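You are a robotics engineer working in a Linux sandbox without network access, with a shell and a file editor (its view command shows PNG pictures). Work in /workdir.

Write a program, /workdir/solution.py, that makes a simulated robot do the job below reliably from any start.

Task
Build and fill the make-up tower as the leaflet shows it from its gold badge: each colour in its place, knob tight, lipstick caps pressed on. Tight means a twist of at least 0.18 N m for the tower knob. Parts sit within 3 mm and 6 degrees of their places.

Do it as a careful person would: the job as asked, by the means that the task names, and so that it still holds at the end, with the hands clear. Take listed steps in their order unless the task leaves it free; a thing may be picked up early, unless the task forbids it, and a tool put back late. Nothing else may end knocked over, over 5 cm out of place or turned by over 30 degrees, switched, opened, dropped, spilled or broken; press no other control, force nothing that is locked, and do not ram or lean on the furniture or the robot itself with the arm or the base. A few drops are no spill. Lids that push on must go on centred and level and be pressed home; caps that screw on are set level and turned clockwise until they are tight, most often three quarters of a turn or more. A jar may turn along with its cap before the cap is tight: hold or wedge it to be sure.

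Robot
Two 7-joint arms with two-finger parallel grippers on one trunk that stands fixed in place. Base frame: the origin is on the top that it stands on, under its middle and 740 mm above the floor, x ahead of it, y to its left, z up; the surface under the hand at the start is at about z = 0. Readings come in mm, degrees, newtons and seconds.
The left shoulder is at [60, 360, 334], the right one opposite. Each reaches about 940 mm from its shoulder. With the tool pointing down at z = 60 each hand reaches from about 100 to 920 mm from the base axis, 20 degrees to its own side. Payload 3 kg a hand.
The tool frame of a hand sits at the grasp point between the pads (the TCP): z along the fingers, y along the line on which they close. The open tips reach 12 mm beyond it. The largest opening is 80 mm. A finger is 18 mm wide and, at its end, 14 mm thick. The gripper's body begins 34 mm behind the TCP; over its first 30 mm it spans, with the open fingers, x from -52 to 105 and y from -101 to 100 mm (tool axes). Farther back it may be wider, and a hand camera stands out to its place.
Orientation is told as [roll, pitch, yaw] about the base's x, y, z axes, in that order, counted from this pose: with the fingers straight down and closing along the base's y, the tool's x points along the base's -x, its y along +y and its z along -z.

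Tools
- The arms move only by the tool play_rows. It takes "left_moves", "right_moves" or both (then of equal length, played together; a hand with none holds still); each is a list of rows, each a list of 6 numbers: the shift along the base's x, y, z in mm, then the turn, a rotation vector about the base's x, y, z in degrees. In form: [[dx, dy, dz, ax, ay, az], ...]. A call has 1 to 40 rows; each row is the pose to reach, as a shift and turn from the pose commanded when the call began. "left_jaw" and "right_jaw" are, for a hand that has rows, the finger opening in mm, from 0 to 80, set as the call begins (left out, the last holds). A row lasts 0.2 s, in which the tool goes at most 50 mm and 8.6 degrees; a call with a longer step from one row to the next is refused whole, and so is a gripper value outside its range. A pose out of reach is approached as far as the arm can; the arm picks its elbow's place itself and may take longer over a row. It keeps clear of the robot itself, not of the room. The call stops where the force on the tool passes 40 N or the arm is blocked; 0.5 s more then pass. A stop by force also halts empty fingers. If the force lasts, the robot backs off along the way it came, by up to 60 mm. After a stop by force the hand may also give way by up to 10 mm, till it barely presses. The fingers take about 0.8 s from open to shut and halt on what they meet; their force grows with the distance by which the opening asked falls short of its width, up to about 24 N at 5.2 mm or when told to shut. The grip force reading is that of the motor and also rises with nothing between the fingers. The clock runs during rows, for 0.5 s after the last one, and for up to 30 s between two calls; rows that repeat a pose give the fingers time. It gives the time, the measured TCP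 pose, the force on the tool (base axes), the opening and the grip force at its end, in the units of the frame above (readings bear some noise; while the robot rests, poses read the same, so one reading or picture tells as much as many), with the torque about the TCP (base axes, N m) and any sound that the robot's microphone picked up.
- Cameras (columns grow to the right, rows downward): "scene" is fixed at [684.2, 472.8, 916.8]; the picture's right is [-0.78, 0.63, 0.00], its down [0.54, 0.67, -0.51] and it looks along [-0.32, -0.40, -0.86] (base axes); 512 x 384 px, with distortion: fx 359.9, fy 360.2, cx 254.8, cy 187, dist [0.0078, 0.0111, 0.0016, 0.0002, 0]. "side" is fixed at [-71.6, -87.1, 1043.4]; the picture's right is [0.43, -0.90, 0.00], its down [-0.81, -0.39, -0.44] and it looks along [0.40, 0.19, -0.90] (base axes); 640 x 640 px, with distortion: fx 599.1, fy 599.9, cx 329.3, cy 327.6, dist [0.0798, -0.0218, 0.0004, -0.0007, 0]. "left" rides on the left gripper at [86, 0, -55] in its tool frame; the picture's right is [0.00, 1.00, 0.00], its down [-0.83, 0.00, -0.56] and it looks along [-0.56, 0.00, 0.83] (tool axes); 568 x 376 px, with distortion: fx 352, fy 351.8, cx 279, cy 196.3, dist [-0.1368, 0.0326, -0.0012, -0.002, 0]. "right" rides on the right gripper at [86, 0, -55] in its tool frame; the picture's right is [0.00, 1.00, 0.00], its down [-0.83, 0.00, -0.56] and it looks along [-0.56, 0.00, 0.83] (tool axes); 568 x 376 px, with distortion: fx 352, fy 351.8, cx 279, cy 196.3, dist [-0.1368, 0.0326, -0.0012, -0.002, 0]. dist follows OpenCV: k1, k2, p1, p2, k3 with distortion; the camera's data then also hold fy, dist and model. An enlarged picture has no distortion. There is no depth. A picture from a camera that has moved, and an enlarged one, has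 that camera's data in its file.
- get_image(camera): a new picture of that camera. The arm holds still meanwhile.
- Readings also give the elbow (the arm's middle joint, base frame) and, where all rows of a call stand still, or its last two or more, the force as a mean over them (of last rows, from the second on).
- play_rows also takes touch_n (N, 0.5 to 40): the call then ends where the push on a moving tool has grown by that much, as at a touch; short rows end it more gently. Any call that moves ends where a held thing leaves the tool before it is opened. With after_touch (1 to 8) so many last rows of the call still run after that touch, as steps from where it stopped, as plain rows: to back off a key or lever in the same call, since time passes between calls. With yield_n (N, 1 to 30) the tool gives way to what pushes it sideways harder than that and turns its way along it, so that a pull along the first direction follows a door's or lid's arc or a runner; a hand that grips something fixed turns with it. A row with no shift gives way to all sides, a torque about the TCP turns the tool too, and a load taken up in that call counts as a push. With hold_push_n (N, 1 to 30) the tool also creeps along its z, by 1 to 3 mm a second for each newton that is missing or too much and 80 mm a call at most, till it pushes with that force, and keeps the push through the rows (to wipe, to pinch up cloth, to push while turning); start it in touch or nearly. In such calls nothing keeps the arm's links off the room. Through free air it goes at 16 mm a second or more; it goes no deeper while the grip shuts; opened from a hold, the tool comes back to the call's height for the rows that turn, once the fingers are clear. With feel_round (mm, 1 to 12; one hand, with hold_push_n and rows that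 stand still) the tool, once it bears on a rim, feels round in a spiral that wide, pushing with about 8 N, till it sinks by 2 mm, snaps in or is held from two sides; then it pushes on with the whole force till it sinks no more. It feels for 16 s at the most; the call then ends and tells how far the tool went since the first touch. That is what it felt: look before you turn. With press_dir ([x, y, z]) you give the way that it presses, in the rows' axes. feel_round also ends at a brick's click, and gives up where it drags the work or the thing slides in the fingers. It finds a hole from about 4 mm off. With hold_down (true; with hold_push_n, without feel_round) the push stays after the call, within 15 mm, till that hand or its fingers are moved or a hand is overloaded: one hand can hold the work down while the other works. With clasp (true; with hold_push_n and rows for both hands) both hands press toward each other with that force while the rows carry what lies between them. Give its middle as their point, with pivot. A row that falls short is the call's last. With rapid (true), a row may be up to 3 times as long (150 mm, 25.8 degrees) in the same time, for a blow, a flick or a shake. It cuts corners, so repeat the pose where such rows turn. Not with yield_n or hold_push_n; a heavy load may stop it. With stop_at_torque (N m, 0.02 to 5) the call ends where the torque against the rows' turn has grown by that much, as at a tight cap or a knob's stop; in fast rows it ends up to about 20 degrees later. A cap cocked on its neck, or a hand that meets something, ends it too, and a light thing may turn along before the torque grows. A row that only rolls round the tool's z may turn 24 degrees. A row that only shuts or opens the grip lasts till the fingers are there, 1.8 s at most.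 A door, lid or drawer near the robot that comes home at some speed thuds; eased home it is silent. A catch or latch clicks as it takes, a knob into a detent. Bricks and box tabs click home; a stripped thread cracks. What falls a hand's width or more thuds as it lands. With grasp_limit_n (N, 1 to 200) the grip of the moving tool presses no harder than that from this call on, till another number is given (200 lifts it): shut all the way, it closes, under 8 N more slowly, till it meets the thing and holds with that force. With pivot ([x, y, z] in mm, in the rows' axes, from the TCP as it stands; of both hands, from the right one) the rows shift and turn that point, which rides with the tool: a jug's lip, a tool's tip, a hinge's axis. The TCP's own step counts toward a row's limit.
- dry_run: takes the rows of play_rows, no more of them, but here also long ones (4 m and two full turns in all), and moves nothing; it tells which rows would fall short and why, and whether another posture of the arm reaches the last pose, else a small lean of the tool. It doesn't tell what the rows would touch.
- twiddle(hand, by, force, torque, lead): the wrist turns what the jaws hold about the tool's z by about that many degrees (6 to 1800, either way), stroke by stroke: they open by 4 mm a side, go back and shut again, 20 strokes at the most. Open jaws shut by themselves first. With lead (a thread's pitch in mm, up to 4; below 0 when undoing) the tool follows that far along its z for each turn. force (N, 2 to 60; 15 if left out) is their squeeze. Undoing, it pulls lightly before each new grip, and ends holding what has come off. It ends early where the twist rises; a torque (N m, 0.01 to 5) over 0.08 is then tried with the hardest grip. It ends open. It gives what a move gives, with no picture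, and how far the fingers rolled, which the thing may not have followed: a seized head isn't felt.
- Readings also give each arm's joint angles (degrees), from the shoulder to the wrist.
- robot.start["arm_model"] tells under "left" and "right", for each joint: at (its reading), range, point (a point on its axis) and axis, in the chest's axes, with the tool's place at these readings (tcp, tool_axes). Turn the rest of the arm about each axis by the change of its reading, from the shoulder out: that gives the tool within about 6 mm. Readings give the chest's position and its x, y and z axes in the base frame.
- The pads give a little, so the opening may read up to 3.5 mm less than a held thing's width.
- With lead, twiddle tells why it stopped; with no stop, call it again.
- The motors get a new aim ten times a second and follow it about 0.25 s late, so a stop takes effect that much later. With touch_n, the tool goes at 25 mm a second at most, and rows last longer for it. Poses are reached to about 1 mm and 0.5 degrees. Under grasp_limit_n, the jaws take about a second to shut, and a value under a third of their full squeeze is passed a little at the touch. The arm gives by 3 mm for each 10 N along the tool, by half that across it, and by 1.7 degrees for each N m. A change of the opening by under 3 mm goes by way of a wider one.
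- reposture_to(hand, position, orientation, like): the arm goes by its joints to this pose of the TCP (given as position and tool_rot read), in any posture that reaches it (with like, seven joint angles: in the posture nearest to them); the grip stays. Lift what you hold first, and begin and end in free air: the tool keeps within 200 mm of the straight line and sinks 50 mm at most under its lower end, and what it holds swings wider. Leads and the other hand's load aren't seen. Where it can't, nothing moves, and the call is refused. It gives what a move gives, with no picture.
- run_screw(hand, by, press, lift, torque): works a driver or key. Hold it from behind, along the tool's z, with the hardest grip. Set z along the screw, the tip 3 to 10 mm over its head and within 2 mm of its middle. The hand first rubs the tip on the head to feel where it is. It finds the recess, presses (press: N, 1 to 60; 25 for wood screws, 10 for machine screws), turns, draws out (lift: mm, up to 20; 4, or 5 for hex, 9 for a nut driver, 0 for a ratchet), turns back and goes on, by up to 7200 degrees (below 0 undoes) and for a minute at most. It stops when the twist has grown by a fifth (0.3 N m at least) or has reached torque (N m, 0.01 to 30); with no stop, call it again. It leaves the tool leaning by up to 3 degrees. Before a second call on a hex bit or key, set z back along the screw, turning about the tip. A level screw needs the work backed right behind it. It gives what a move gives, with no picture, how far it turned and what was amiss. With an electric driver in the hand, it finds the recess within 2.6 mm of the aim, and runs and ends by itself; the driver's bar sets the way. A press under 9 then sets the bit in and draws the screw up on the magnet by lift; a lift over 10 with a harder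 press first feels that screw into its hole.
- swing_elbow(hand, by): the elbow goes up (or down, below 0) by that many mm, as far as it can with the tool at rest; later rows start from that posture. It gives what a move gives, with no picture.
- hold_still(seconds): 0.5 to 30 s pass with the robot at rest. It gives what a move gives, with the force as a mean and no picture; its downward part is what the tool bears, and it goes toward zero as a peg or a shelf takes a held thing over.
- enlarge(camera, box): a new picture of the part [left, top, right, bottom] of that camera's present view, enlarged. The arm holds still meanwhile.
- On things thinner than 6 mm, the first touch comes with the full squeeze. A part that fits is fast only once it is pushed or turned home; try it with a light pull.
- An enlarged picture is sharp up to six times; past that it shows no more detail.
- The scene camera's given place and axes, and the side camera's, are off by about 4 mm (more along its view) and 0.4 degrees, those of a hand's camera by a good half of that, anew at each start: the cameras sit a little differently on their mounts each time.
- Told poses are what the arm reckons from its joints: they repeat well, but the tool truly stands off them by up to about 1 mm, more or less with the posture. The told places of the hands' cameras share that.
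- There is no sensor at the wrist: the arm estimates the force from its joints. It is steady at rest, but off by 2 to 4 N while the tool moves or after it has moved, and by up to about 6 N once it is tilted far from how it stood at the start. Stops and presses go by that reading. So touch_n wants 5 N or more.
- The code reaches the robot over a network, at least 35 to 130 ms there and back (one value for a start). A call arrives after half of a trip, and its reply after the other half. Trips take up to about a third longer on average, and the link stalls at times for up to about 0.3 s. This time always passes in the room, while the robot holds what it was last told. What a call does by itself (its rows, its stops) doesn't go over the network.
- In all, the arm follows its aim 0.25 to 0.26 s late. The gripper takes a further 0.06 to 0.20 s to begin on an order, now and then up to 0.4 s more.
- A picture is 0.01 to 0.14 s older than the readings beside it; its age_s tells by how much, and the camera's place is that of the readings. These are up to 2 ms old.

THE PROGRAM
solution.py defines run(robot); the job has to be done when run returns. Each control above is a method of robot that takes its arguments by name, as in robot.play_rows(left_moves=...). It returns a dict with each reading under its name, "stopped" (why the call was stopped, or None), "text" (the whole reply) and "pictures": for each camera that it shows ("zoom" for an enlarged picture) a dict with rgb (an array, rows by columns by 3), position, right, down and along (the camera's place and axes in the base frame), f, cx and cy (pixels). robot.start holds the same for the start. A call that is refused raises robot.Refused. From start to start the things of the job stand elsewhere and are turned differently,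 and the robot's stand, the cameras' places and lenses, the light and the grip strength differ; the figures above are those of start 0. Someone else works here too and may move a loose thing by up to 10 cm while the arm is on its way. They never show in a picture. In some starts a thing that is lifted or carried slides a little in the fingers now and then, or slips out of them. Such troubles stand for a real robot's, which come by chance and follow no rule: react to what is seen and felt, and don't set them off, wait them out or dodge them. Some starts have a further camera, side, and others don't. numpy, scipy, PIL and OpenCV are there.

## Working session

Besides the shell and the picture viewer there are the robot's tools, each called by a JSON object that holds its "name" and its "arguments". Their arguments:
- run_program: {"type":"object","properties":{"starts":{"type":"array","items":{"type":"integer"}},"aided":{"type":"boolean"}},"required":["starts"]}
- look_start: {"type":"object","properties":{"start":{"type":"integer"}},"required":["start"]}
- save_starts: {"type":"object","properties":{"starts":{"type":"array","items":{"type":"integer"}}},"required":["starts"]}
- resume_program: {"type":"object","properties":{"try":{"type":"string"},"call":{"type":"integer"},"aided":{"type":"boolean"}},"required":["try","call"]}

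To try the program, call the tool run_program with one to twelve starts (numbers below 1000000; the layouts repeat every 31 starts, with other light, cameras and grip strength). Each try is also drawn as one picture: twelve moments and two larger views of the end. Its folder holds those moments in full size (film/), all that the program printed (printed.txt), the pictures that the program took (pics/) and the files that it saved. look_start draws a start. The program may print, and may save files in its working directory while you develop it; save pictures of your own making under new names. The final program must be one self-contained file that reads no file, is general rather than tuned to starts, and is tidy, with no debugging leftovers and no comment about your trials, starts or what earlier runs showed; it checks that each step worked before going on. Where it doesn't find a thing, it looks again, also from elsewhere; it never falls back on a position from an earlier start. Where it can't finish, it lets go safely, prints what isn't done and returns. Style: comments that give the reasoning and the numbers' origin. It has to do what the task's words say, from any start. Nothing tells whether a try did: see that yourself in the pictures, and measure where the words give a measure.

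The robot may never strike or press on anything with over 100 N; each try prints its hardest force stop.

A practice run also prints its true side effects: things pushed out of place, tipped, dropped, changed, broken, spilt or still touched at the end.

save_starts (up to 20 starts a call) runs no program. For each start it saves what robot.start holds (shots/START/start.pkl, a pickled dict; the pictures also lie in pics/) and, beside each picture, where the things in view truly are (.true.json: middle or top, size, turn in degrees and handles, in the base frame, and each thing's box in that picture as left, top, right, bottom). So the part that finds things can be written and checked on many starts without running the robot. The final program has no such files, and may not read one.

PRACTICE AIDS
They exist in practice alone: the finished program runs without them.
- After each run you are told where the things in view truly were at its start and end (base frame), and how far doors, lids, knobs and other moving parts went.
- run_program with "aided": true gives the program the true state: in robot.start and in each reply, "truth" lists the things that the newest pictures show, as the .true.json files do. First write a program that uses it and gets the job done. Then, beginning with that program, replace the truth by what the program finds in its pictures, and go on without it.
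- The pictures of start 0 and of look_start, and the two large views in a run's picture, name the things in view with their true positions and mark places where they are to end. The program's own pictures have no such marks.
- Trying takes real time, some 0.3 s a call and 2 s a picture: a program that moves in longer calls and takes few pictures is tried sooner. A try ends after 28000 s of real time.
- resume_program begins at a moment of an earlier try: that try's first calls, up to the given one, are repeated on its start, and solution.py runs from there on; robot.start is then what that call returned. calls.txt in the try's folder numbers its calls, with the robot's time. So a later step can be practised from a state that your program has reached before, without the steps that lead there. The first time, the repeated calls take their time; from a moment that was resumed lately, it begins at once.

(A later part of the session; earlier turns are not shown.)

```bash
cd /workdir; cat src/g_job.py
```

```text
# ---------------------------------------------------------------- building the tower

# The leaflet's steps in their order. Angles count anticlockwise from the badge, as seen from above.
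Seat = namedtuple("Seat", "kind anchor offset")
THREAD = 5.0  # so far over the tray the knob rests on its stud before it is turned
STEPS = [*[Seat("fin", "base", turn(z=angle) @ shift(FIN_MIDDLE, 0, FLOOR)) for angle in (0, 90, 180, 270)],
         *[Seat(colour, "base", turn(z=angle) @ shift(RING, 0, FLOOR))
           for colour, angle in zip(POTS, (45, 225, 135, 315))],
         Seat("tray", "base", shift(z=DECK)), Seat("knob", "tray", shift(z=6 + THREAD)),
         *[Seat(colour, "tray", turn(z=angle) @ shift(SOCKET, 0, 6))
           for colour, angle in zip(LIPSTICKS, (90, 180, 270, 0))],
         *[Seat("cap", "tray", turn(z=angle) @ shift(SOCKET, 0, 6 + 34)) for angle in (90, 180, 270, 0)]]


def grip(height, lean, x=0.0, yaw=0.0):
    """The tool pose that has the middle of the pads at this height of a thing."""
    return tool_pose((x, 0, height), yaw, lean) @ shift(z=-PAD)


def lying_grips(height):
    """Slanted along a lying thing, so that it can be turned upright, and shallow, to keep off the table."""
    return [grip(height, lean, 3.5 * np.sign(lean)) for lean in (45, 53, 60, 66, -45, -53, -60)]


SLIDE = 18.0  # a thing that slides further than this is out of the pads
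LEANS = (0, 15, -15, 30, -30, 45, -45, 60)
# The grips on a thing when it stands and when it lies, its width between the pads, the number of turns
# that leave it the same, how far over its seat it first meets the tower, and below which height it is
# past every rim. A part that has slid down in the fingers stops that much higher.
Handling = namedtuple("Handling", "standing lying width turns entry inside")
HANDLING = {
    "fin": Handling([grip(40, lean) for lean in LEANS], [], 3, 2, 54, SLIDE),
    # Held by a socket and sticking out sideways, the tray leaves half of the camera's view free.
    "tray": Handling([grip(16 + 0.1 * abs(lean), lean, SOCKET, yaw) for lean in LEANS for yaw in (90, 270)],
                     [], 27.8, 4, 20, 2),
    "knob": Handling([grip(27, lean) for lean in LEANS], lying_grips(27), 26, 24, 10, 3),
    "cap": Handling([grip(23, lean) for lean in LEANS], lying_grips(25), 20.6, 24, 30, 14),
    **{colour: Handling([grip(29, lean) for lean in (*LEANS, 22, -22)], lying_grips(27), 39.2, 24, 5, 2)
       for colour in POTS},
    **{colour: Handling([grip(27, lean) for lean in LEANS], lying_grips(26), 20, 24, 16, 12) for colour in LIPSTICKS},
}
POST_GRIPS = [grip(60, lean, 0, yaw) for lean in (0, 15, -15, 30) for yaw in (45, 135, 225, 315)]  # between the fins
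POST_WIDTH = 36.8  # over its corners

# One way to be at a thing: `place` is the turn of the thing that the grip counts from, `way` the way out.
Visit = namedtuple("Visit", "cost hand grip way opening place")
Plan = namedtuple("Plan", "cost thing start end")
UP = np.array([0.0, 0.0, 1.0])
TOUCH = 7.0  # N; the force reading wanders by up to 4 N while the arm moves
HOME = 2.5  # a part that is felt within this height of its place is in it
TIGHT = 0.18  # N m


class Job(Scene):

    # ------------------------------------------------------------ choosing grips

    def visits(self, hand, thing, pose, grips, picking):
        """For each grip, the best way to be at the thing, which has this pose, or None."""
        handling = HANDLING[thing.kind]
        places = np.array([turn(z=360 * k / handling.turns) for k in range(handling.turns)])
        tools = (pose @ places)[None] @ np.reshape(grips, (-1, 1, 4, 4))
        best = [None] * len(grips)
        for margin, slanted in ((14, False), (14, True), (8, False), (8, True)) if picking else ((4, False),):
            wanted = [k for k, visit in enumerate(best) if visit is None or visit.cost > 3]
            flat = tools[wanted].reshape(-1, 4, 4)
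            ways = -flat[:, :3, 2] if slanted else np.tile(UP, (len(flat), 1))
            # From straight above, a steeply leaning hand would have the thing behind its own fingers.
            sensible = ways[:, 2] < 0.99 if slanted else flat[:, 2, 0] < 0.6 + (not picking)
            sensible &= (ways[:, 2] > 0.45) & (flat[:, 2, 2] < -0.2) & (np.abs(flat[:, 2, 1]) < 0.1)
            if not sensible.any():
                continue
            costs = np.full(len(flat), np.inf)
            costs[sensible] = self.costs(hand, flat[sensible], ways[sensible], handling.width + margin, thing)
            costs += 0.3 * slanted + picking * (14 - margin) / 6
            costs += Rotation.from_matrix(flat[:, :3, :3] @ DOWN[:3, :3]).magnitude() / 9
            for row, k in enumerate(wanted):
                n = row * len(places) + costs.reshape(-1, len(places))[row].argmin()
                if costs[n] < (best[k].cost if best[k] else np.inf):
                    best[k] = Visit(costs[n], hand, grips[k], ways[n], handling.width + margin, places[n % len(places)])
        return best

    def visit_with_load(self, hand, pose):
        return self.visits(hand, hand.load, pose, [inverse(hand.held)], False)[0]

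    def plan(self, things, seat):
        """The best way to take one of the things to the seat; its end is None if the grip has to change."""
        plans, handling, reached = [], HANDLING[things[0].kind], False
        for hand in self.hands:
            for grips, lying in ((handling.standing, False), (handling.lying, True)):
                posed = [thing for thing in things if (slant(thing.pose) > 45) == lying]
                ends = self.visits(hand, things[0], seat, grips, False) if posed or not lying else []
                reached |= any(ends)
                for thing in posed:
                    for start, end in zip(self.visits(hand, thing, thing.pose, grips, True), ends):
                        # A fin can't be stood on the table on the way.
                        if start and (end or thing.kind != "fin" and self.spot(hand, thing, start.grip)):
                            cost = start.cost + min(end.cost if end else np.inf, 12) + slant(start.grip @ DOWN) / 15
                            plans.append(Plan(cost, thing, start, end))
        return min(plans, key=lambda plan: plan.cost) if plans and reached else None

    def spot(self, hand, thing, held_by):
        """A free place that both hands reach, to stand a thing on, and the visit there; None if there is none."""
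        if thing.kind == "fin":
            poses = [slot for slot in self.slots if all(apart(slot, fin.pose) > 9 for fin in self.all("fin") if fin.on)]
        else:
            spots = np.array([(x, y, 10) for x in range(250, 560, 20) for y in range(-400, 401, 20)], float)
            room = clearance(spots[:, None], np.zeros(1), self.others(thing), 130)
            order = np.argsort(np.hypot(spots[:, 0] - 400, spots[:, 1]) / 8 - room)
            poses = [shift(*spot[:2]) for spot in spots[order[:24:4]]]
        visits = ((pose, self.visits(hand, thing, pose, [held_by], False)[0]) for pose in poses)
        return next((found for found in visits if found[1]), None)

    # ------------------------------------------------------------ taking, holding and letting go

    def fetch(self, seat):
        """Picks up a thing for the seat, and tells with which hand."""
        anchor, = self.all(seat.anchor)
        if not (things := [thing for thing in self.all(seat.kind) if thing.root() is not self.base]):
            self.look_for(seat.kind)
            return self.fetch(seat)
        plan = self.plan(things, anchor.pose @ seat.offset)
        if not plan and anchor is self.base:
            self.move_tower(lambda: self.plan(things, anchor.pose @ seat.offset))
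            plan = self.plan(things, anchor.pose @ seat.offset)
        if not plan:
            raise Trouble(f"no grip was found for the {NAMES.get(seat.kind, seat.kind)}")
        _, thing, start, end = plan
        note("plan", seat.kind, start.hand.name, thing.pose, slant(start.grip @ DOWN), start.cost, end and end.cost, start.opening, start.way)
        if end:
            tool = anchor.pose @ seat.offset @ end.place @ end.grip
            self.way_to(end.hand, shift(z=HOVER) @ tool, [tool])
        hand, racked = start.hand, thing.on
        self.grasp(thing, start, HANDLING[thing.kind].width)
        if racked:
            self.slots.append(thing.pose)
        # The pads have put it in their middle.
        held = inverse(hand.aim) @ thing.pose @ start.place
        held[1, 3] -= (held @ start.grip)[1, 3]
        hand.load, hand.held, thing.on = thing, held, None
        hand.line(shift(*HOVER * start.way) @ hand.aim, step=20)
        return hand

    def grasp(self, thing, visit, width):
        """Comes down to the thing with two more looks at it, and shuts the fingers on it."""
        hand = visit.hand

        def tool(height=0.0):
            return shift(*height * visit.way) @ thing.pose @ visit.place @ visit.grip

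        # A fin shows little edge-on, so the first look at it is from beside.
        self.go(hand, tool(HOVER) @ shift(y=35 * (thing.kind == "fin")), [tool(HOVER / 2), tool()])
        pictures = [hand.look()]
        self.confirm(thing, pictures, 12)
        hand.line(tool(52), jaw=visit.opening)
        pictures.append(hand.look())
        self.confirm(thing, pictures, 2)
        touched = hand.line(tool(), step=5, touch_n=TOUCH + 1)
        if not touched:
            hand.jaws(0, grasp_limit_n=200)
        note("grasp", touched, hand.width, difference(tool(), hand.pose), hand.force)
        # The pads give, so that the opening reads up to 3.5 less than the width.
        if touched or not max(EMPTY, width - 3.5) < hand.width < width + 1.5:
            hand.jaws(visit.opening)
            hand.line(tool(HOVER), step=15)
            raise Lost(thing)

    def release(self, hand, opening):
        thing, hand.load = hand.load, None
        hand.jaws(opening)
        hand.line(shift(z=HOVER) @ hand.aim, step=15)
        return thing

    def set_aside(self, hand):
        """Stands the load on the table, or a fin in its rack, to take it anew."""
        if not (found := self.spot(hand, hand.load, inverse(hand.held))):
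            raise Trouble("there is no place to put it down")
        pose, visit = found[0] @ found[1].place, found[1]
        self.go(hand, shift(z=HOVER) @ pose @ visit.grip, [pose @ visit.grip])
        hand.line(shift(z=30) @ pose @ visit.grip)
        hand.line(shift(z=-3) @ pose @ visit.grip, step=3, touch_n=TOUCH)
        note("aside", difference(pose @ visit.grip, hand.pose))
        thing = self.release(hand, visit.opening + 8)
        thing.pose, thing.on = pose, self.all("fin rack")[0] if thing.kind == "fin" else None

    def move_tower(self, serves):
        """Turns the tower by its post, and brings it nearer to the middle, so that `serves` finds a plan."""
        base, start = self.base, self.base.pose
        parts = [thing for thing in self.things if thing.root() is base]
        # It is lifted only just off the table, so its rim has to keep 25 from all things on the way.
        ways = start[:3, 3] + 10 * UP + disc(160, 10)[:, None] * np.linspace(0, 1, 9)[:, None]
        room = clearance(ways[:, :, None], np.zeros(1), self.others(*parts), 112)
        spots = ways[room.min(1) >= room[0, 0] - 1, -1, :2]
        spot = spots[(np.linalg.norm(spots - (380, 0), axis=1).clip(60) + np.linalg.norm(spots - start[:2, 3], axis=1) / 3).argmin()]
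        options, tools = [], start @ np.array(POST_GRIPS)
        for angle in (0, 45, -45, 90, -90, 135, -135):
            path = [nudged(start, share * np.r_[spot - start[:2, 3], 0, 0, 0, angle]) for share in np.linspace(0, 1, 5)]
            costs = np.zeros((2, len(tools)))
            for pose in path:
                self.move(base, pose)
                costs += [self.costs(hand, pose @ np.array(POST_GRIPS), np.tile(UP, (len(tools), 1)), 44, base)
                          for hand in self.hands]
            plan = np.isfinite(costs).any() and serves()
            self.move(base, start)
            for (h, k), cost in np.ndenumerate(costs):
                arm, poses = self.hands[h].arm, np.array(path) @ POST_GRIPS[k]
                if plan and cost < np.inf and np.abs(np.diff(arm.solve(poses, arm.seeds(poses))[0][:, 6])).max() < 90:
                    cost = cost / len(path) + plan.cost + abs(angle) / 60 + slant(POST_GRIPS[k] @ DOWN) / 15
                    options.append((cost, self.hands[h], POST_GRIPS[k], path))
        if not options:
            raise Trouble("the tower can't be turned so that the next place is in reach")
        cost, hand, held_by, path = min(options, key=lambda option: option[0])
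        note("TOWER", hand.name, cost, start, path[-1], slant(held_by @ DOWN))
        self.way_to(hand, shift(z=HOVER) @ start @ held_by, [pose @ held_by for pose in path])
        self.grasp(base, Visit(cost, hand, held_by, UP, 46, np.eye(4)), POST_WIDTH)
        stopped = hand.line(*[shift(z=8) @ pose @ held_by for pose in (base.pose, *path[1:])], step=15)
        self.move(base, shift(z=-8) @ hand.aim @ inverse(held_by))
        hand.line(shift(z=-1) @ base.pose @ held_by, step=2, touch_n=TOUCH + 3)
        self.release(hand, 46)
        note("moved", stopped, base.pose)
        self.confirm(base, [hand.look()], 12)

    # ------------------------------------------------------------ fitting

    def insert(self, hand, anchor, offset, visit):
        """Lowers the load into its seat. Tells how high over it the hand stopped, or None if it didn't go in."""
        kind, handling = hand.load.kind, HANDLING[hand.load.kind]

        def tool(height, out=0.0):
            return anchor.pose @ offset @ shift(out, 0, height) @ visit.place @ inverse(hand.held)

        def height():
            return hand.pose[2, 3] - tool(0)[2, 3]

        # A fin has 1 mm to spare at each end. It passes the post's top a little outward, and then leans
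        # on the post to pass the rim, which it meets 12 over its seat.
        stages = [(57, 2.5), (34, 2.5), (31, -1), (8, -0.7)] if kind == "fin" else [(handling.entry + 3, 0)]
        self.go(hand, tool(handling.entry + 50), [tool(0)])
        pictures = [hand.look()]
        self.confirm(anchor, pictures, 12)
        hand.line(tool(handling.entry + 22, stages[0][1]))
        pictures.append(hand.look())
        self.confirm(anchor, pictures, 2)
        touched = hand.line(*[tool(*stage) for stage in stages], tool(-2.5), step=3, touch_n=TOUCH)
        note("down", bool(touched), difference(tool(0), hand.pose), hand.force, hand.heard)
        for _ in range(0 if kind == "fin" else 3):
            if height() < handling.inside:
                break
            felt = hand.play([hand.aim] * 5, hold_push_n=9, feel_round=3, press_dir=[0, 0, -1]) or ""
            note("FELT", felt[:50], difference(tool(0), hand.pose), hand.force, hand.heard)
            if "two sides" in felt and height() < SLIDE:
                return height()
        if height() < handling.inside:
            return height()
        hand.line(shift(z=handling.entry + 25) @ hand.aim, step=8)
        return None

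    def press_home(self, hand, thing):
        """Presses on a thing from above with shut fingers, and tells how far its top is over its height."""
        top = max(solid.pose[2, 3] + solid.half[2] for solid in thing.solids())
        tips = carried(hand.aim, [(x, 0, 12) for x in (-9, 0, 9)])
        # An upright hand presses with the middle of its tips, a leaning one with their lower edge.
        tip = tips[tips[:, 2].argmin() if slant(hand.aim @ DOWN) > 5 else 1]
        point = thing.pose[:2, 3] if thing.kind != "tray" else tip[:2]
        down = shift(*np.r_[point, top] - tip) @ hand.aim
        hand.line(shift(z=SLIDE + 8) @ down, jaw=0)
        hand.line(shift(z=-6) @ down, step=3, touch_n=TOUCH + 4)  # a cap snaps on at about 5 N
        height = hand.pose[2, 3] - down[2, 3]
        note("pressed", thing.kind, height, hand.heard)
        hand.line(shift(z=45) @ down, step=15)
        return height

    def shown(self, thing, picture):
        """Whether the picture shows the thing in its seat."""
        if thing.kind != "tray":
            self.confirm(thing.on, [picture], 12)
        pose, score = self.locate(thing, [picture], 2, 3)
        return score > 0.6 * SOUGHT[thing.kind].least and apart(pose, thing.pose) < 3

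    def check(self, hand, thing, height):
        """Whether a thing that was let go so high over its seat is in it. What isn't there at all is lost."""
        pictures = [hand.look()]
        if thing.kind in LIPSTICKS or thing.kind == "knob":  # one is soft, the other stands loose
            pictures = itertools.chain(pictures, itertools.islice(self.views_round(thing.pose, 260), 3))
            height = 0 if any(self.shown(thing, picture) for picture in pictures) else -np.inf
        elif not self.shown(thing, pictures[0]) or height > HOME or thing.kind == "cap":
            height = self.press_home(hand, thing)
        if height < -HOME:
            raise Lost(thing)
        if height > HOME:
            thing.pose, thing.on = shift(z=height) @ thing.pose, None
        return height <= HOME

    def install(self, seat):
        """Fills the seat, unless an earlier attempt did, and tells whether the part is in it."""
        anchor, = self.all(seat.anchor)
        if any(thing.on is anchor and apart(thing.pose, anchor.pose @ seat.offset) < 5 for thing in self.all(seat.kind)):
            return True
        hand = next((hand for hand in self.hands if hand.load), None) or self.fetch(seat)
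        for _ in range(2):
            visit = self.visit_with_load(hand, anchor.pose @ seat.offset)
            if visit and (height := self.insert(hand, anchor, seat.offset, visit)) is not None:
                thing = self.release(hand, visit.opening)
                thing.pose, thing.on = anchor.pose @ seat.offset, anchor
                return self.check(hand, thing, height)
        note("ASIDE")
        self.set_aside(hand)
        return False

    # ------------------------------------------------------------ tightening the knob

    def at_knob(self, yaw, height=0.0):
        """The tool pose on the knob's head. The fingertips are then 6 over the tray's sockets."""
        return shift(*self.base.pose[:3, 3]) @ tool_pose((0, 0, 110 + height), yaw)

    def stroke(self):
        """The hand, and the yaws from and to which it can turn the knob clockwise in one grip; or None."""
        yaws, best = np.arange(360, -361, -15), (74, None)
        tools = np.array([self.at_knob(yaw) for yaw in yaws])
        for hand in self.hands:
            free = self.costs(hand, tools, np.tile(UP, (len(tools), 1)), 38, *self.all("knob")) < 6
            rolls = hand.arm.solve(tools, hand.arm.seeds(tools))[0][:, 6]
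            first = 0
            for k, yaw in enumerate(yaws):
                if not free[k] or not free[k - 1] or abs(rolls[k] - rolls[k - 1]) > 90:
                    first = k
                elif best[0] < yaws[first] - yaw <= 270:
                    best = yaws[first] - yaw, (hand, yaws[first], yaw)
        return best[1]

    def turn_knob(self, hand, yaws, step, **options):
        """Turns from yaw to yaw while pressing down. Tells the last yaw, if the pads slipped, and the mean torque.

        The table alone holds the tower against hardly more than the twist that is asked for, so the hand
        presses on it: by 3.5 mm, which is 12 N. Pads that slip round the knob also sink down on it.
        """
        def tool(yaw):  # the hand follows the thread's pitch of 1 mm
            return self.at_knob(yaw, (yaw - yaws[0]) / 360 - 3.5)

        hand.press([tool(yaws[0])])
        give, torques = hand.pose[2, 3] - hand.aim[2, 3], []
        for start, end in zip(yaws, yaws[1:]):
            stopped = hand.press([tool(yaw) for yaw in spaced(start, end, step)], **options)
            slipped = bool(stopped) or hand.pose[2, 3] - hand.aim[2, 3] < give - 0.9
            torques.append(hand.torque[2])
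            note("turned", yaws[0] - end, stopped and stopped[30:60], give, hand.pose[2, 3] - hand.aim[2, 3], hand.force[2], hand.torque[2], hand.heard)
            if stopped or slipped and options:
                break
        return end + (heading(hand.aim @ DOWN) - end + 20) % 360 - 20, slipped, np.mean(torques[len(torques) // 4:])

    def tighten(self, knob):
        """Turns the knob stroke by stroke till the pads slip, which they do at 0.3 to 0.5 N m.

        A slow turn with a new grip then has to make them slip again, and to show the twist that is asked for.
        """
        if not (stroke := self.stroke()):
            raise Trouble("no hand can turn the knob")
        hand, first, last = stroke
        note("stroke", hand.name, first, last)
        self.go(hand, self.at_knob(first, 60), [self.at_knob(yaw) for yaw in spaced(first, last, 8)])
        pictures = [hand.look()]
        self.confirm(knob.on, pictures, 12)
        hand.line(self.at_knob(first, 30), jaw=38)
        self.confirm(knob.on, pictures + [hand.look()], 2)
        missed = hand.line(self.at_knob(first), step=5, touch_n=TOUCH + 1)
        turned, slipped, tight = 0, False, False
        while not tight and turned < 9 * 360:  # it takes a little over six turns
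            idle = hand.steady_torque()[2] if slipped else None  # the reading has an offset
            if not missed:
                hand.jaws(0)
            if missed or not 22.5 < hand.width < 27.5:
                self.release(hand, 38)
                raise Lost(knob)
            if slipped:
                yaw, slipped, twist = self.turn_knob(hand, spaced(first, first - 42, 6), 2)
                tight = slipped and twist - idle > 1.1 * TIGHT
                note("twist", twist - idle, slipped)
            else:
                yaw, slipped, _ = self.turn_knob(hand, spaced(first, last, 90), 12, stop_at_torque=0.25)
            turned += max(first - yaw, 200 * slipped)
            hand.play([self.at_knob(yaw)], 38)
            if not tight:
                hand.play([self.at_knob(angle) for angle in spaced(yaw, first, 22)])
        hand.line(shift(z=45) @ hand.aim, step=15)
        knob.pose = knob.on.pose @ shift(z=6)
        self.confirm(knob.on, [hand.look()], 12)
        if not tight:
            raise Trouble("the knob doesn't get tight")
        return True

    # ------------------------------------------------------------ the whole job

    def persist(self, step, *arguments):
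        """Repeats a step till it has worked. A refused way costs no motion, so it counts for little."""
        patience, lost, reason = 7.0, None, "it doesn't go in"
        while patience > 0:
            try:
                if lost:
                    lost, thing = None, lost
                    self.find_again(thing)
                if step(*arguments):
                    return
                patience -= 1
            except Trouble as trouble:
                note("TROUBLE", repr(trouble))
                patience -= 0.2 if isinstance(trouble, OutOfReach) else 1
                lost, reason = getattr(trouble, "thing", None), str(trouble)
        raise Trouble(reason)

    def build(self, steps):
        """Works through the steps, and takes each off the list when it is done."""
        if not self.base:
            self.survey()
        while steps:
            self.persist(self.install, steps[0])
            if steps[0].kind == "knob":
                self.persist(self.tighten, *self.all("knob"))
            steps.pop(0)
            note("DONE", len(STEPS) - len(steps))

    def withdraw(self):
        for hand in self.hands:
            if hand.load:
                self.set_aside(hand)
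            self.park(hand)


def run(robot):
    job, steps = Job(robot), list(STEPS)
    try:
        job.build(steps)
    except Trouble as trouble:
        print(f"Stopped: {trouble}. Not done:", ", ".join(NAMES.get(seat.kind, seat.kind) for seat in steps))
    else:
        print("The tower is built and filled.")
    job.withdraw()
```

```bash
cd /workdir; cat src/e_rig.py src/f_scene.py
```

```text
# ---------------------------------------------------------------- driving a hand

TRAVEL = 210.0  # the TCP's height on the way: a fin hangs 43 below it, and the full tower is 147 high
HOVER = 80.0  # this far over a thing the hand camera has it in the middle of its picture
EMPTY = 1.2  # a smaller opening holds nothing: a fin, the thinnest thing, reads 2.4
TABLE = box((-2000, 2000), (-2000, 2000), (-50, 0))


def raised(pose, height=TRAVEL):
    return shift(z=max(0, height - pose[2, 3])) @ pose


def paced(poses, step=45.0, angle=7.5):
    """Rows at an even pace along a string of poses. A row may go 50 mm and turn 8.6 degrees."""
    changes = np.array([difference(a, b) for a, b in zip(poses, poses[1:])])
    lengths = np.maximum(np.linalg.norm(changes[:, :3], axis=1) / step, np.linalg.norm(changes[:, 3:], axis=1) / angle)
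    ends = np.cumsum(lengths + 1e-9)
    marks = np.linspace(0, ends[-1], int(ends[-1]) + 2)[1:]
    legs = np.minimum(np.searchsorted(ends, marks), len(ends) - 1)
    return [nudged(poses[k + 1], changes[k] * (mark - ends[k]) / (lengths[k] + 1e-9)) for k, mark in zip(legs, marks)]


def spaced(start, end, step):
    """Even steps from one number to another, both included."""
    return np.linspace(start, end, int(np.ceil(abs(end - start) / step)) + 1)


class Hand:
    """One arm with its gripper, its camera and what it holds."""

    def __init__(self, robot, name):
        chest = shift(*robot.start["chest position"])
        chest[:3, :3] = np.array(robot.start["chest axes"]).T
        self.robot, self.name, self.arm = robot, name, Arm(robot.start["arm_model"][name], chest)
        self.side = 1 if name == "left" else -1
        self.mount = np.eye(4)  # how the camera sits off its told place
        self.greys, self.offsets = [], []
        self.load = self.held = None  # the thing in the fingers, and its pose in the tool frame
        # High up before its own shoulder, a hand is out of the other one's way.
        self.rest = tool_pose((360, 440 * self.side, 560), 0)
        self.resting = self.bulk(self.arm.posture(self.rest))
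        self.aim, self.readings = np.eye(4), 0
        self.read(robot.start)

    def read(self, reply):
        """Takes in the readings. The arm repeats more finely than they tell, so its aim follows their mean."""
        self.pose = shift(*reply[self.name + "_position"])
        self.pose[:3, :3] = Rotation.from_euler("xyz", reply[self.name + "_tool_rot"], degrees=True).as_matrix()
        self.pose = self.pose @ DOWN
        self.joints = np.array(reply[self.name + "_joint angles"], float)
        self.width = reply[self.name + "_width"]
        self.force, self.torque = (np.array(reply[self.name + key]) for key in ("_force", "_ft_torque"))
        off = difference(self.aim, self.pose)
        lost = reply["stopped"] or np.linalg.norm(off[:3]) > 2.5 or np.linalg.norm(off[3:]) > 1.5
        self.readings = 1 if lost else min(self.readings + 1, 6)
        self.aim = nudged(self.aim, off / self.readings)
        self.heard = reply.get("heard")
        if self.load and self.width < EMPTY:
            dropped, self.load = self.load, None
            dropped.pose = self.pose @ self.held
            note("DROPPED", dropped.kind, dropped.pose, reply["stopped"], self.heard)
            raise Lost(dropped)
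        if self.load:
            self.load.pose = self.pose @ self.held

    def rows(self, poses):
        """Past half a turn a rotation vector flips over, but the robot wants it carried on."""
        rows = np.array([difference(self.aim, pose) for pose in poses])
        for before, spin in zip(rows[:, 3:], rows[1:, 3:]):
            spin[:] = min(spin, spin - 360 * unit(spin), key=lambda same: np.linalg.norm(same - before))
        return rows

    def play(self, poses, jaw=None, **options):
        """Goes through the poses and tells why it stopped, if it did."""
        if jaw is not None:
            options[self.name + "_jaw"] = float(jaw)
        while poses:
            # A call has 40 rows at most, and its rotation vectors have to stay under half a turn.
            turns = np.array([np.linalg.norm(difference(self.aim, pose)[3:]) for pose in poses[:40]])
            count = np.argmax(np.r_[turns, 180] > 160)
            reply = self.robot.play_rows(**{self.name + "_moves": self.rows(poses[:count]).tolist()}, **options)
            self.aim, poses = poses[count - 1], poses[count:]
            self.read(reply)
            if reply["stopped"]:
                return reply["stopped"]
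            poses = poses and paced([self.aim, poses[0]], 48, 8.2) + poses[1:]
            options.pop(self.name + "_jaw", None)
        return None

    def press(self, poses, **options):
        """Like play, against something that the arm gives way to: its aim stays where it was sent."""
        stopped = self.play(poses, **options)
        self.aim = self.aim if stopped else poses[-1]
        return stopped

    def line(self, *goals, step=45.0, **options):
        """Straight from goal to goal."""
        legs = zip([self.aim, *goals], goals)
        return self.play([pose for leg in legs for pose in paced(leg, step)], **options)

    def jaws(self, opening, **options):
        self.play([self.aim], opening, **options)

    def can_follow(self, poses):
        """Whether the robot itself finds all of these poses in reach."""
        rows = self.rows(poses)[::-max(3, len(poses) // 39 + 1)][::-1]
        return "fall short" not in self.robot.dry_run(**{self.name + "_moves": rows.tolist()})["text"]

    def twisted(self):
        """How far the joints have wandered from the elbow-up posture, which they do over many moves."""
        return np.abs(self.joints - self.arm.posture(self.pose))[:6].max()

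    def untwist(self):
        """Goes to the resting pose joint by joint."""
        with suppress(self.robot.Refused):
            reply = self.robot.reposture_to(hand=self.name, position=self.rest[:3, 3].tolist(), orientation=[0, 0, 0],
                                            like=self.arm.posture(self.rest).tolist())
            note("UNTWIST", self.name, self.joints, reply[self.name + "_joint angles"], reply["stopped"])
            self.aim = self.rest
            self.read(reply)

    def steady_torque(self):
        """The mean of a few readings at rest; a single one is off by about 0.05 N m."""
        torques = []
        for _ in range(4):
            self.read(self.robot.hold_still(seconds=0.5))
            torques.append(self.torque)
        note("torques", np.array(torques)[:, 2])
        return np.mean(torques, 0)

    def bulk(self, joints):
        """The arm as solids, for the other one to keep off."""
        centres, radii = self.arm.balls(joints[None], beads((0, 0, -30), (0, 0, -200), 3, 105))
        return [cylinder(r, z - r, z + r, None, x, y) for (x, y, z), r in zip(centres[0], radii)] + self.arm.foot

    def look(self):
        """A new picture. The colour cast belongs to the camera, the brightness to each picture."""
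        data = self.robot.get_image(camera=self.name)["pictures"][self.name]
        grey = table_grey(data["rgb"])
        self.greys.append(grey / grey.mean())
        # The cast is taken from the first pictures, which show mostly table.
        grey = np.median(self.greys[:5], 0) * grey.mean()
        # The camera's told place is steadier than the readings, but stands off them by a fixed shift.
        tool = camera_pose(data) @ inverse(CAMERA)
        self.offsets.append(self.pose[:3, 3] - tool[:3, 3])
        self.pose = shift(*np.mean(self.offsets, 0)) @ tool
        if self.load:
            self.load.pose = self.pose @ self.held
        half = self.width / 2
        fingers = [solid for side in (-1, 1)
                   for solid in (box((-10.5, 10.5), (side * (half - 1.5), side * (half + 15)), (-7, 11)),
                                 box((-12, 12), (side * (half + 2), side * (half + 28)), (-40, -5)))]
        riders = placed(self.pose, fingers) + (self.load.solids() if self.load else [])
        return Picture(data, grey, self.pose @ CAMERA @ self.mount, riders)

    def calibrate(self, pictures):
        """Finds the camera's true place on its mount from the open fingers, and corrects the pictures.

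        The black pads show two sure edges: the tip, and the seam to the white finger. Their places
        are means over many pictures. The unpainted boxes keep all other edges out of the fit.
        """
        pads, fingers = [], []
        for side in (-1, 1):
            inner, groove, seam, outer = side * (self.width / 2 + np.array([0, 3.5, 9.4, 14]))
            pads.append(box((0, 9), (groove, seam), (-3, 9.3), "pad"))
            fingers += [box((0, 9), (seam, outer), (-3, 9.3), "white"), box((-9, 9.1), (inner, groove), (-3, 9.4)),
                        box((-9, 9.1), (inner, outer), (-9, -3))]
        changes = []
        for picture in pictures:
            tool, bare = picture.camera @ inverse(CAMERA), picture.without(len(picture.riders))
            mount = fit([bare], pads, tool, placed(tool, fingers), (0,) * 6, reaches=(7, 4, 2, 1, 0.7),
                        camera_spread=(2, 2, 3, 0.1, 0.1, 0.15))[1]
            changes.append(difference(np.eye(4), mount))
        self.mount = nudged(np.eye(4), np.median(changes, 0))
        for picture in pictures:
            picture.camera = picture.camera @ self.mount


def camera_at(position, yaw, lean):
    """The tool pose that has the hand camera at this position."""
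    return tool_pose(position, yaw, lean) @ shift(*-CAMERA[:3, 3])


# ---------------------------------------------------------------- keeping track of the things

class Thing:
    """Something on the table, in a hand, or on another thing: in the fin rack or in the tower."""

    def __init__(self, kind, pose, on=None):
        self.kind, self.pose, self.shape, self.on = kind, pose, SHAPES[kind], on

    def solids(self):
        return placed(self.pose, self.shape)

    def root(self):
        return self.on.root() if self.on else self


# What to look for, plain things first: each hides its part of the pictures from the later ones.
# `period` is the turn after which it looks the same; `least` lies between the matches of the thing
# itself and those of its look-alikes.
Sought = namedtuple("Sought", "count paint period least")
SOUGHT = {"tray": Sought(1, "white", 90, 0.25), "fin rack": Sought(1, "fin", 180, 0.25),
          "wooden rack": Sought(1, "wood", 180, 0.6), **{colour: Sought(1, colour, 0, 0.4) for colour in POTS[1:]},
          **{colour: Sought(1, colour, 0, 0.12) for colour in LIPSTICKS[::-1]},
          "knob": Sought(1, "gold", 0, 0.3), "cap": Sought(4, "gold", 0, 0.35), "black": Sought(1, "black", 0, 0.5),
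          "fin": Sought(4, "fin", 180, 0.25), "base": Sought(1, "white", 90, 0.2)}
IN_RACK = [shift(0, 34 * k, 4) for k in (-1.5, -0.5, 0.5, 1.5)]
FULL_RACK = SHAPES["fin rack"] + [solid for slot in IN_RACK for solid in placed(slot, SHAPES["fin"])]
# Camera position, yaw and lean for the left hand; with their mirror images they cover the table.
VIEWS = [((440, 350, 480), 0, 34), ((400, 30, 480), 0, 24), ((230, 110, 450), 0, 38),
         ((250, 170, 430), -10, 62), ((240, 420, 450), 0, 40)]
OTHER_VIEWS = [((420, 520, 430), 30, 30), ((480, 200, 430), 0, 10), ((330, 60, 400), -40, 34),
               ((200, 130, 380), 30, 55), ((260, 560, 400), -20, 40)]


class Scene:
    """The two hands and all that is known to be round them."""

    def __init__(self, robot):
        self.hands = [Hand(robot, name) for name in HANDS]
        self.things, self.base = [], None
        self.refused = []  # hands and poses that the robot found out of reach
        self.slots = []  # where fins were taken from the rack
        self.doubted = []  # things that a closer look didn't bear out

    def all(self, kind):
        return [thing for thing in self.things if thing.kind == kind]

    def others(self, *skipped):
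        """The solids that stand on the table."""
        skipped = [*skipped, *[hand.load for hand in self.hands]]
        return [*POST, *[solid for hand in self.hands for solid in hand.arm.foot],
                *[solid for thing in self.things if thing not in skipped for solid in thing.solids()]]

    def other(self, hand):
        return self.hands[hand is self.hands[0]]

    # ------------------------------------------------------------ moving through free air

    def costs(self, hand, tools, ways, opening, skipped=None):
        """For each tool pose, how awkward it is to come down to it along its way; inf if it can't be done."""
        costs = np.full(len(tools), np.inf)
        stations = np.repeat(tools[:, None], 7, 1)
        stations[..., :3, 3] += np.array([0, 10, 22, 36, 55, HOVER, HOVER])[:, None] * ways[:, None]
        stations[:, -1, 2, 3] = np.maximum(stations[:, -1, 2, 3], TRAVEL)
        balls, solids = hand_balls(opening), [TABLE, *self.others(skipped)]
        centres = balls[:, :3] @ stations[..., :3, :3].swapaxes(-1, -2) + stations[..., None, :3, 3]
        gaps = clearance(centres, balls[:, 3], solids, 12).min(1)
        free = (gaps > 0.5) & (np.linalg.norm(tools[:, :2, 3] - hand.arm.shoulder[:2], axis=1) < 900)
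        for other, tool in self.refused:
            free &= (other is not hand) | (np.abs(tools - tool)[:, :3].max(1) > [0.1, 0.1, 0.1, 8]).any(1)
        if free.any():
            poses = stations[free][:, [0, -2, -1]].reshape(-1, 4, 4)
            joints, reached = hand.arm.solve(poses, hand.arm.seeds(poses), 25)
            centres, radii = hand.arm.balls(joints, balls[balls[:, 3] > 20])
            tall = POST[-1:] + [solid for leaflet in self.all("leaflet") for solid in leaflet.solids()]
            room = np.minimum(clearance(centres[:, 11:], radii[11:], self.other(hand).resting, 70) - 20,
                              clearance(centres[:, 11:], radii[11:], tall, 50))
            slack = np.where(reached & (room > 10), hand.arm.slack(joints), -np.inf).reshape(-1, 3).min(1)
            rolled = np.ptp(joints[:, 6].reshape(-1, 3), axis=1) > 90
            swung = np.abs(joints[:, 2]).reshape(-1, 3).max(1)  # the robot may swing its elbow the other way
            costs[free] = (10 / gaps[free] + np.maximum(20 - slack, 0) / 8 + np.where(rolled, np.inf, swung / 20)
                           + np.maximum(40 - room.reshape(-1, 3).min(1), 0) / 15)
        return costs

    def route(self, hand, goal):
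        """Rows up, across and down to the goal. Across, the joints turn evenly, which keeps them in range."""
        arm, ends = hand.arm, np.array([raised(hand.aim), raised(goal)])
        home = tool_pose((380, 280 * hand.side, 380), 0)[None]
        (start, end, home), reached = arm.solve(np.r_[ends, home], arm.seeds(np.r_[ends, home]))
        if not reached[1]:
            return []
        start[6] += 360 * round((hand.joints[6] - start[6]) / 360)
        tall = POST + self.other(hand).bulk(self.other(hand).joints)
        solids, balls = self.others() + tall, hand_balls(80)
        best = None
        vias = [[]] + [[np.r_[q, (start[6] + end[6]) * share / 2 + home[6] * (1 - share)]]
                       for q in (home[:6], (start + end + home)[:6] / 3) for share in (1, 0.5)]
        for via in vias + [[np.r_[home[:6], start[6]], np.r_[home[:6], end[6]]]]:
            knots = [start, *via, end]
            joints = np.vstack([np.linspace(a, b, 40) for a, b in zip(knots, knots[1:])])
            poses = np.array([raised(pose) for pose in arm.tool(joints)])
            centres, radii = arm.balls(arm.solve(poses[::2], joints[::2], 6, False)[0], balls)
            links = len(arm.link_balls)
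            gaps = np.minimum(clearance(centres[:, links:], radii[links:], solids),
                              clearance(centres[:, 12:links], radii[12:links], tall))
            # The ends may be close to something; the way between them should be no closer.
            short = min(25, gaps[0] - 2, gaps[-1] - 2) - gaps.min()
            if best is None or short < best[0]:
                best = short, gaps.min(), poses
            if short <= 0:
                break
        if best[1] < 3:
            return []
        return [*paced([hand.aim, ends[0]]), *paced([ends[0], *best[2][1:-1], ends[1]]), *paced([ends[1], goal])]

    def way_to(self, hand, goal, then=()):
        """The rows to the goal, once the robot has agreed to them and to the further poses."""
        self.park(self.other(hand))
        if not hand.load and hand.twisted() > 75:
            self.park(hand)
        rows = self.route(hand, goal)
        if not rows or then and not hand.can_follow([*rows, *then]):
            self.refused.append((hand, [goal, *then][-1]))
            raise OutOfReach(f"the {hand.name} hand has no way there")
        return rows

    def go(self, hand, goal, then=()):
        stopped = hand.play(self.way_to(hand, goal, then), None if hand.load else 80)
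        if stopped or np.abs(difference(hand.pose, goal)).max() > 6:
            self.refused.append((hand, [goal, *then][-1]))
            raise Trouble(f"the {hand.name} hand didn't arrive ({stopped})")

    def park(self, hand):
        if np.abs(difference(hand.pose, hand.rest)).max() > 10:
            hand.play(self.route(hand, hand.rest) or paced([hand.aim, raised(hand.aim, 320)]))
        if np.abs(difference(hand.pose, hand.rest)).max() > 10 or hand.twisted() > 45:
            hand.untwist()

    # ------------------------------------------------------------ looking

    def overview(self, hand, views):
        pictures = []
        for (x, y, z), yaw, lean in views:
            view = camera_at((x, y * hand.side, z), yaw * hand.side, lean)
            with suppress(OutOfReach):
                self.go(hand, view, [view] * (views is not VIEWS))
                pictures.append(hand.look())
        return pictures

    def views_round(self, pose, height):
        """Yields pictures of a place from one side after the other, for as long as they are asked for."""
        views = np.array([shift(*pose[:2, 3]) @ turn(z=yaw) @ camera_at((-190, 0, height), 0, 0)
                          for yaw in range(-120, 181, 60)])
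        able = {hand: self.costs(hand, views, np.zeros((len(views), 3)), 80) < 3 for hand in self.hands}
        wanted = np.ones(len(views), bool)
        for hand in sorted(self.hands, key=lambda hand: (bool(hand.load), -able[hand].sum())):
            for k in np.flatnonzero(able[hand] & wanted):
                with suppress(OutOfReach):
                    self.go(hand, views[k], [views[k]])
                    wanted[k] = False
                    yield hand.look()

    def ever_wider(self, pose):
        """Yields sets of pictures: round the place, if one is given, and then of the whole table."""
        if pose is not None:
            yield list(itertools.islice(self.views_round(pose, 320), 3))
        for views in (VIEWS, OTHER_VIEWS):
            yield [picture for hand in self.hands for picture in self.overview(hand, views)]

    def survey(self):
        """Finds the leaflet, which is in the arms' way, then the base, all loose things and the badge."""
        pictures = []
        for views in (VIEWS, OTHER_VIEWS):
            for hand in self.hands:
                new = self.overview(hand, views)
                if views is VIEWS:
                    hand.calibrate(new)
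                pictures += new
            overview = Overview(pictures)
            leaflet = overview.leaflet()
            self.things = [] if leaflet is None else [Thing("leaflet", leaflet)]
            found = overview.find(SHAPES["base"][:2], "white", [np.eye(4)], self.others(), 3)
            note("base", leaflet, found)
            if self.things and found and found[0][0] > SOUGHT["base"].least:
                self.base = Thing("base", found[0][1])
                self.things.append(self.base)
                self.find_missing(pictures)
                if not self.find_badge():
                    raise Trouble("the badge wasn't found")
                return
        raise Trouble("the base wasn't found" if self.things else "the leaflet wasn't found")

    def outfit(self, thing):
        """The shape of a thing with the fins that stand in it, and all other solids. Pink edges are the surest."""
        parts = [thing] + [fin for fin in self.all("fin") if fin.on is thing]
        return [solid for part in parts for solid in placed(inverse(thing.pose), part.solids())], self.others(*parts)

    def whole(self, root):
        """The shape of a thing with all that is on it, and all other solids."""
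        parts = [thing for thing in self.things if thing.root() is root]
        return [solid for part in parts for solid in placed(inverse(root.pose), part.solids())], self.others(*parts)

    def find_badge(self):
        """Turns the base's frame to the badge, which is outside the rim in line with a slot. Tells if it was seen."""
        base, pictures = self.base, []
        shape, others = self.whole(base)
        patch = np.array([turn(z=angle)[:3, 0] * 88 + [0, 0, z] for angle in range(-7, 8, 2) for z in (8, 12, 16)])
        for picture in self.views_round(base.pose, 225):
            pictures.append(picture)
            if len(pictures) < 2:
                continue
            pose = fit(pictures, base.shape[:2], base.pose, others, reaches=(8, 4, 2))[0]
            pose = settle(pictures[-3:], shape, [pose @ turn(z=yaw) for yaw in range(-45, 45, 3)], 2, others, 2)
            scores = np.zeros(4)
            for k, view in itertools.product(range(4), pictures):
                points = carried(pose @ turn(z=90 * k), patch)
                shown = view.shows(points, others + placed(pose, shape))
                if unit(view.camera[:3, 3] - points[0]) @ (pose @ turn(z=90 * k))[:3, 0] > 0.2 and shown.mean() > 0.4:
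                    scores[k] = max(scores[k], likeness(view.at(view.pixels(points[shown])[None]), "gold").mean())
            note("badge", pose, scores, match(pictures, shape, pose, others))
            # The badge shows as 0.7 or more, the bare rim as next to nothing.
            if scores.max() > 0.35 + np.sort(scores)[-2]:
                self.move(base, pose @ turn(z=90 * scores.argmax()))
                return True
        return False

    def find_missing(self, pictures):
        overview = Overview(pictures)
        for kind, (count, paint, period, least) in SOUGHT.items():
            if len(self.all(kind)) == count:
                continue
            shape = FULL_RACK if kind == "fin rack" else SHAPES[kind]
            poses = [turn(z=yaw) for yaw in range(0, period or 1, 4)]
            found = overview.find(shape, paint, poses, self.others(), 8 if paint in ("gold", "black") else 4)
            note(kind, found[:count + 1 - len(self.all(kind))])
            found = [(score - 0.15 * sum(t.kind == kind and apart(t.pose, pose) < 8 for t in self.doubted), pose)
                     for score, pose in found]
            for score, pose in sorted(found, key=lambda item: -item[0]):
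                known = self.all(kind)
                if score > least and len(known) < count and all(apart(pose, thing.pose) > 15 for thing in known):
                    self.things.append(Thing(kind, pose))
                    if kind == "fin rack":
                        self.things += [Thing("fin", pose @ slot, self.things[-1]) for slot in IN_RACK]

    def look_for(self, kind, near=None):
        """Looks till one more thing of this kind is known."""
        known = len(self.all(kind))
        for pictures in self.ever_wider(near):
            self.find_missing(pictures)
            if len(self.all(kind)) > known:
                return
        raise Trouble(f"the {NAMES.get(kind, kind)} wasn't found")

    def find_again(self, lost):
        """Finds a thing that isn't where it was. The tower and the fin rack move with all that is on them."""
        root = lost.root()
        if root.kind in ("base", "fin rack"):
            shape, others = self.whole(root)
            for pictures in self.ever_wider(root.pose):
                pictures, pose = nearest(pictures, root.pose, 3), root.pose
                # It may have gone 100 mm. What shows of it changes on the way, hence the steps.
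                for radius, step, yaws in ((115, 5, range(-40, 41, 10)), (30, 3, range(-45, 46, 5))):
                    pose = search(pictures, shape, [pose @ turn(z=yaw) for yaw in yaws], disc(radius, step), others, step)
                pose = settle(pictures, shape, [pose], 6, others)
                score = match(pictures, shape, pose, others) or 0
                note("again", root.kind, difference(root.pose, pose), score)
                if score > SOUGHT[root.kind].least:
                    self.move(root, pose)
                    break
            else:
                raise Trouble(f"the {root.kind} wasn't found again")
            if root is self.base:
                self.find_badge()
            sought = SOUGHT[lost.kind]
            score = match(pictures, lost.shape, lost.pose, self.others(lost), sought.paint) or 0
            note("still there", lost.kind, score)
            if lost is root or any(thing.on is lost for thing in self.things) or score > sought.least:
                return
        self.things.remove(lost)
        self.doubted.append(lost)
        self.look_for(lost.kind, lost.pose)

    def locate(self, thing, pictures, radius, rise=0.6):
        """The thing's pose near the known one, and how well the newest picture shows it there."""
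        shape, others = self.outfit(thing)
        # The arm's own error in height, up to 1 mm, would shift what it sees aslant; so the height is fitted too.
        pose = settle(pictures, shape, [thing.pose], radius, others, 1.5, (10, 10, rise, 0, 0, 5))
        score = match(pictures[-1:], shape, pose, others, SOUGHT[thing.kind].paint) or 0
        note("locate" if rise < 1 else "sits", thing.kind, difference(thing.pose, pose), score)
        pose[2, 3] = thing.pose[2, 3]
        return pose, score

    def confirm(self, thing, pictures, radius):
        """Brings the pose of a thing, or of the tower that it is part of, up to date."""
        pose, score = self.locate(thing, pictures, radius)
        if score < SOUGHT[thing.kind].least:
            raise Lost(thing)
        self.move(thing, pose)

    def move(self, thing, pose):
        """A fin has play in the rack; all else moves with what it is on, and what is on it."""
        change = pose @ inverse(thing.pose)
        for part in [thing] if thing.kind == "fin" else [t for t in self.things if t.root() is thing.root()]:
            part.pose = change @ part.pose
```

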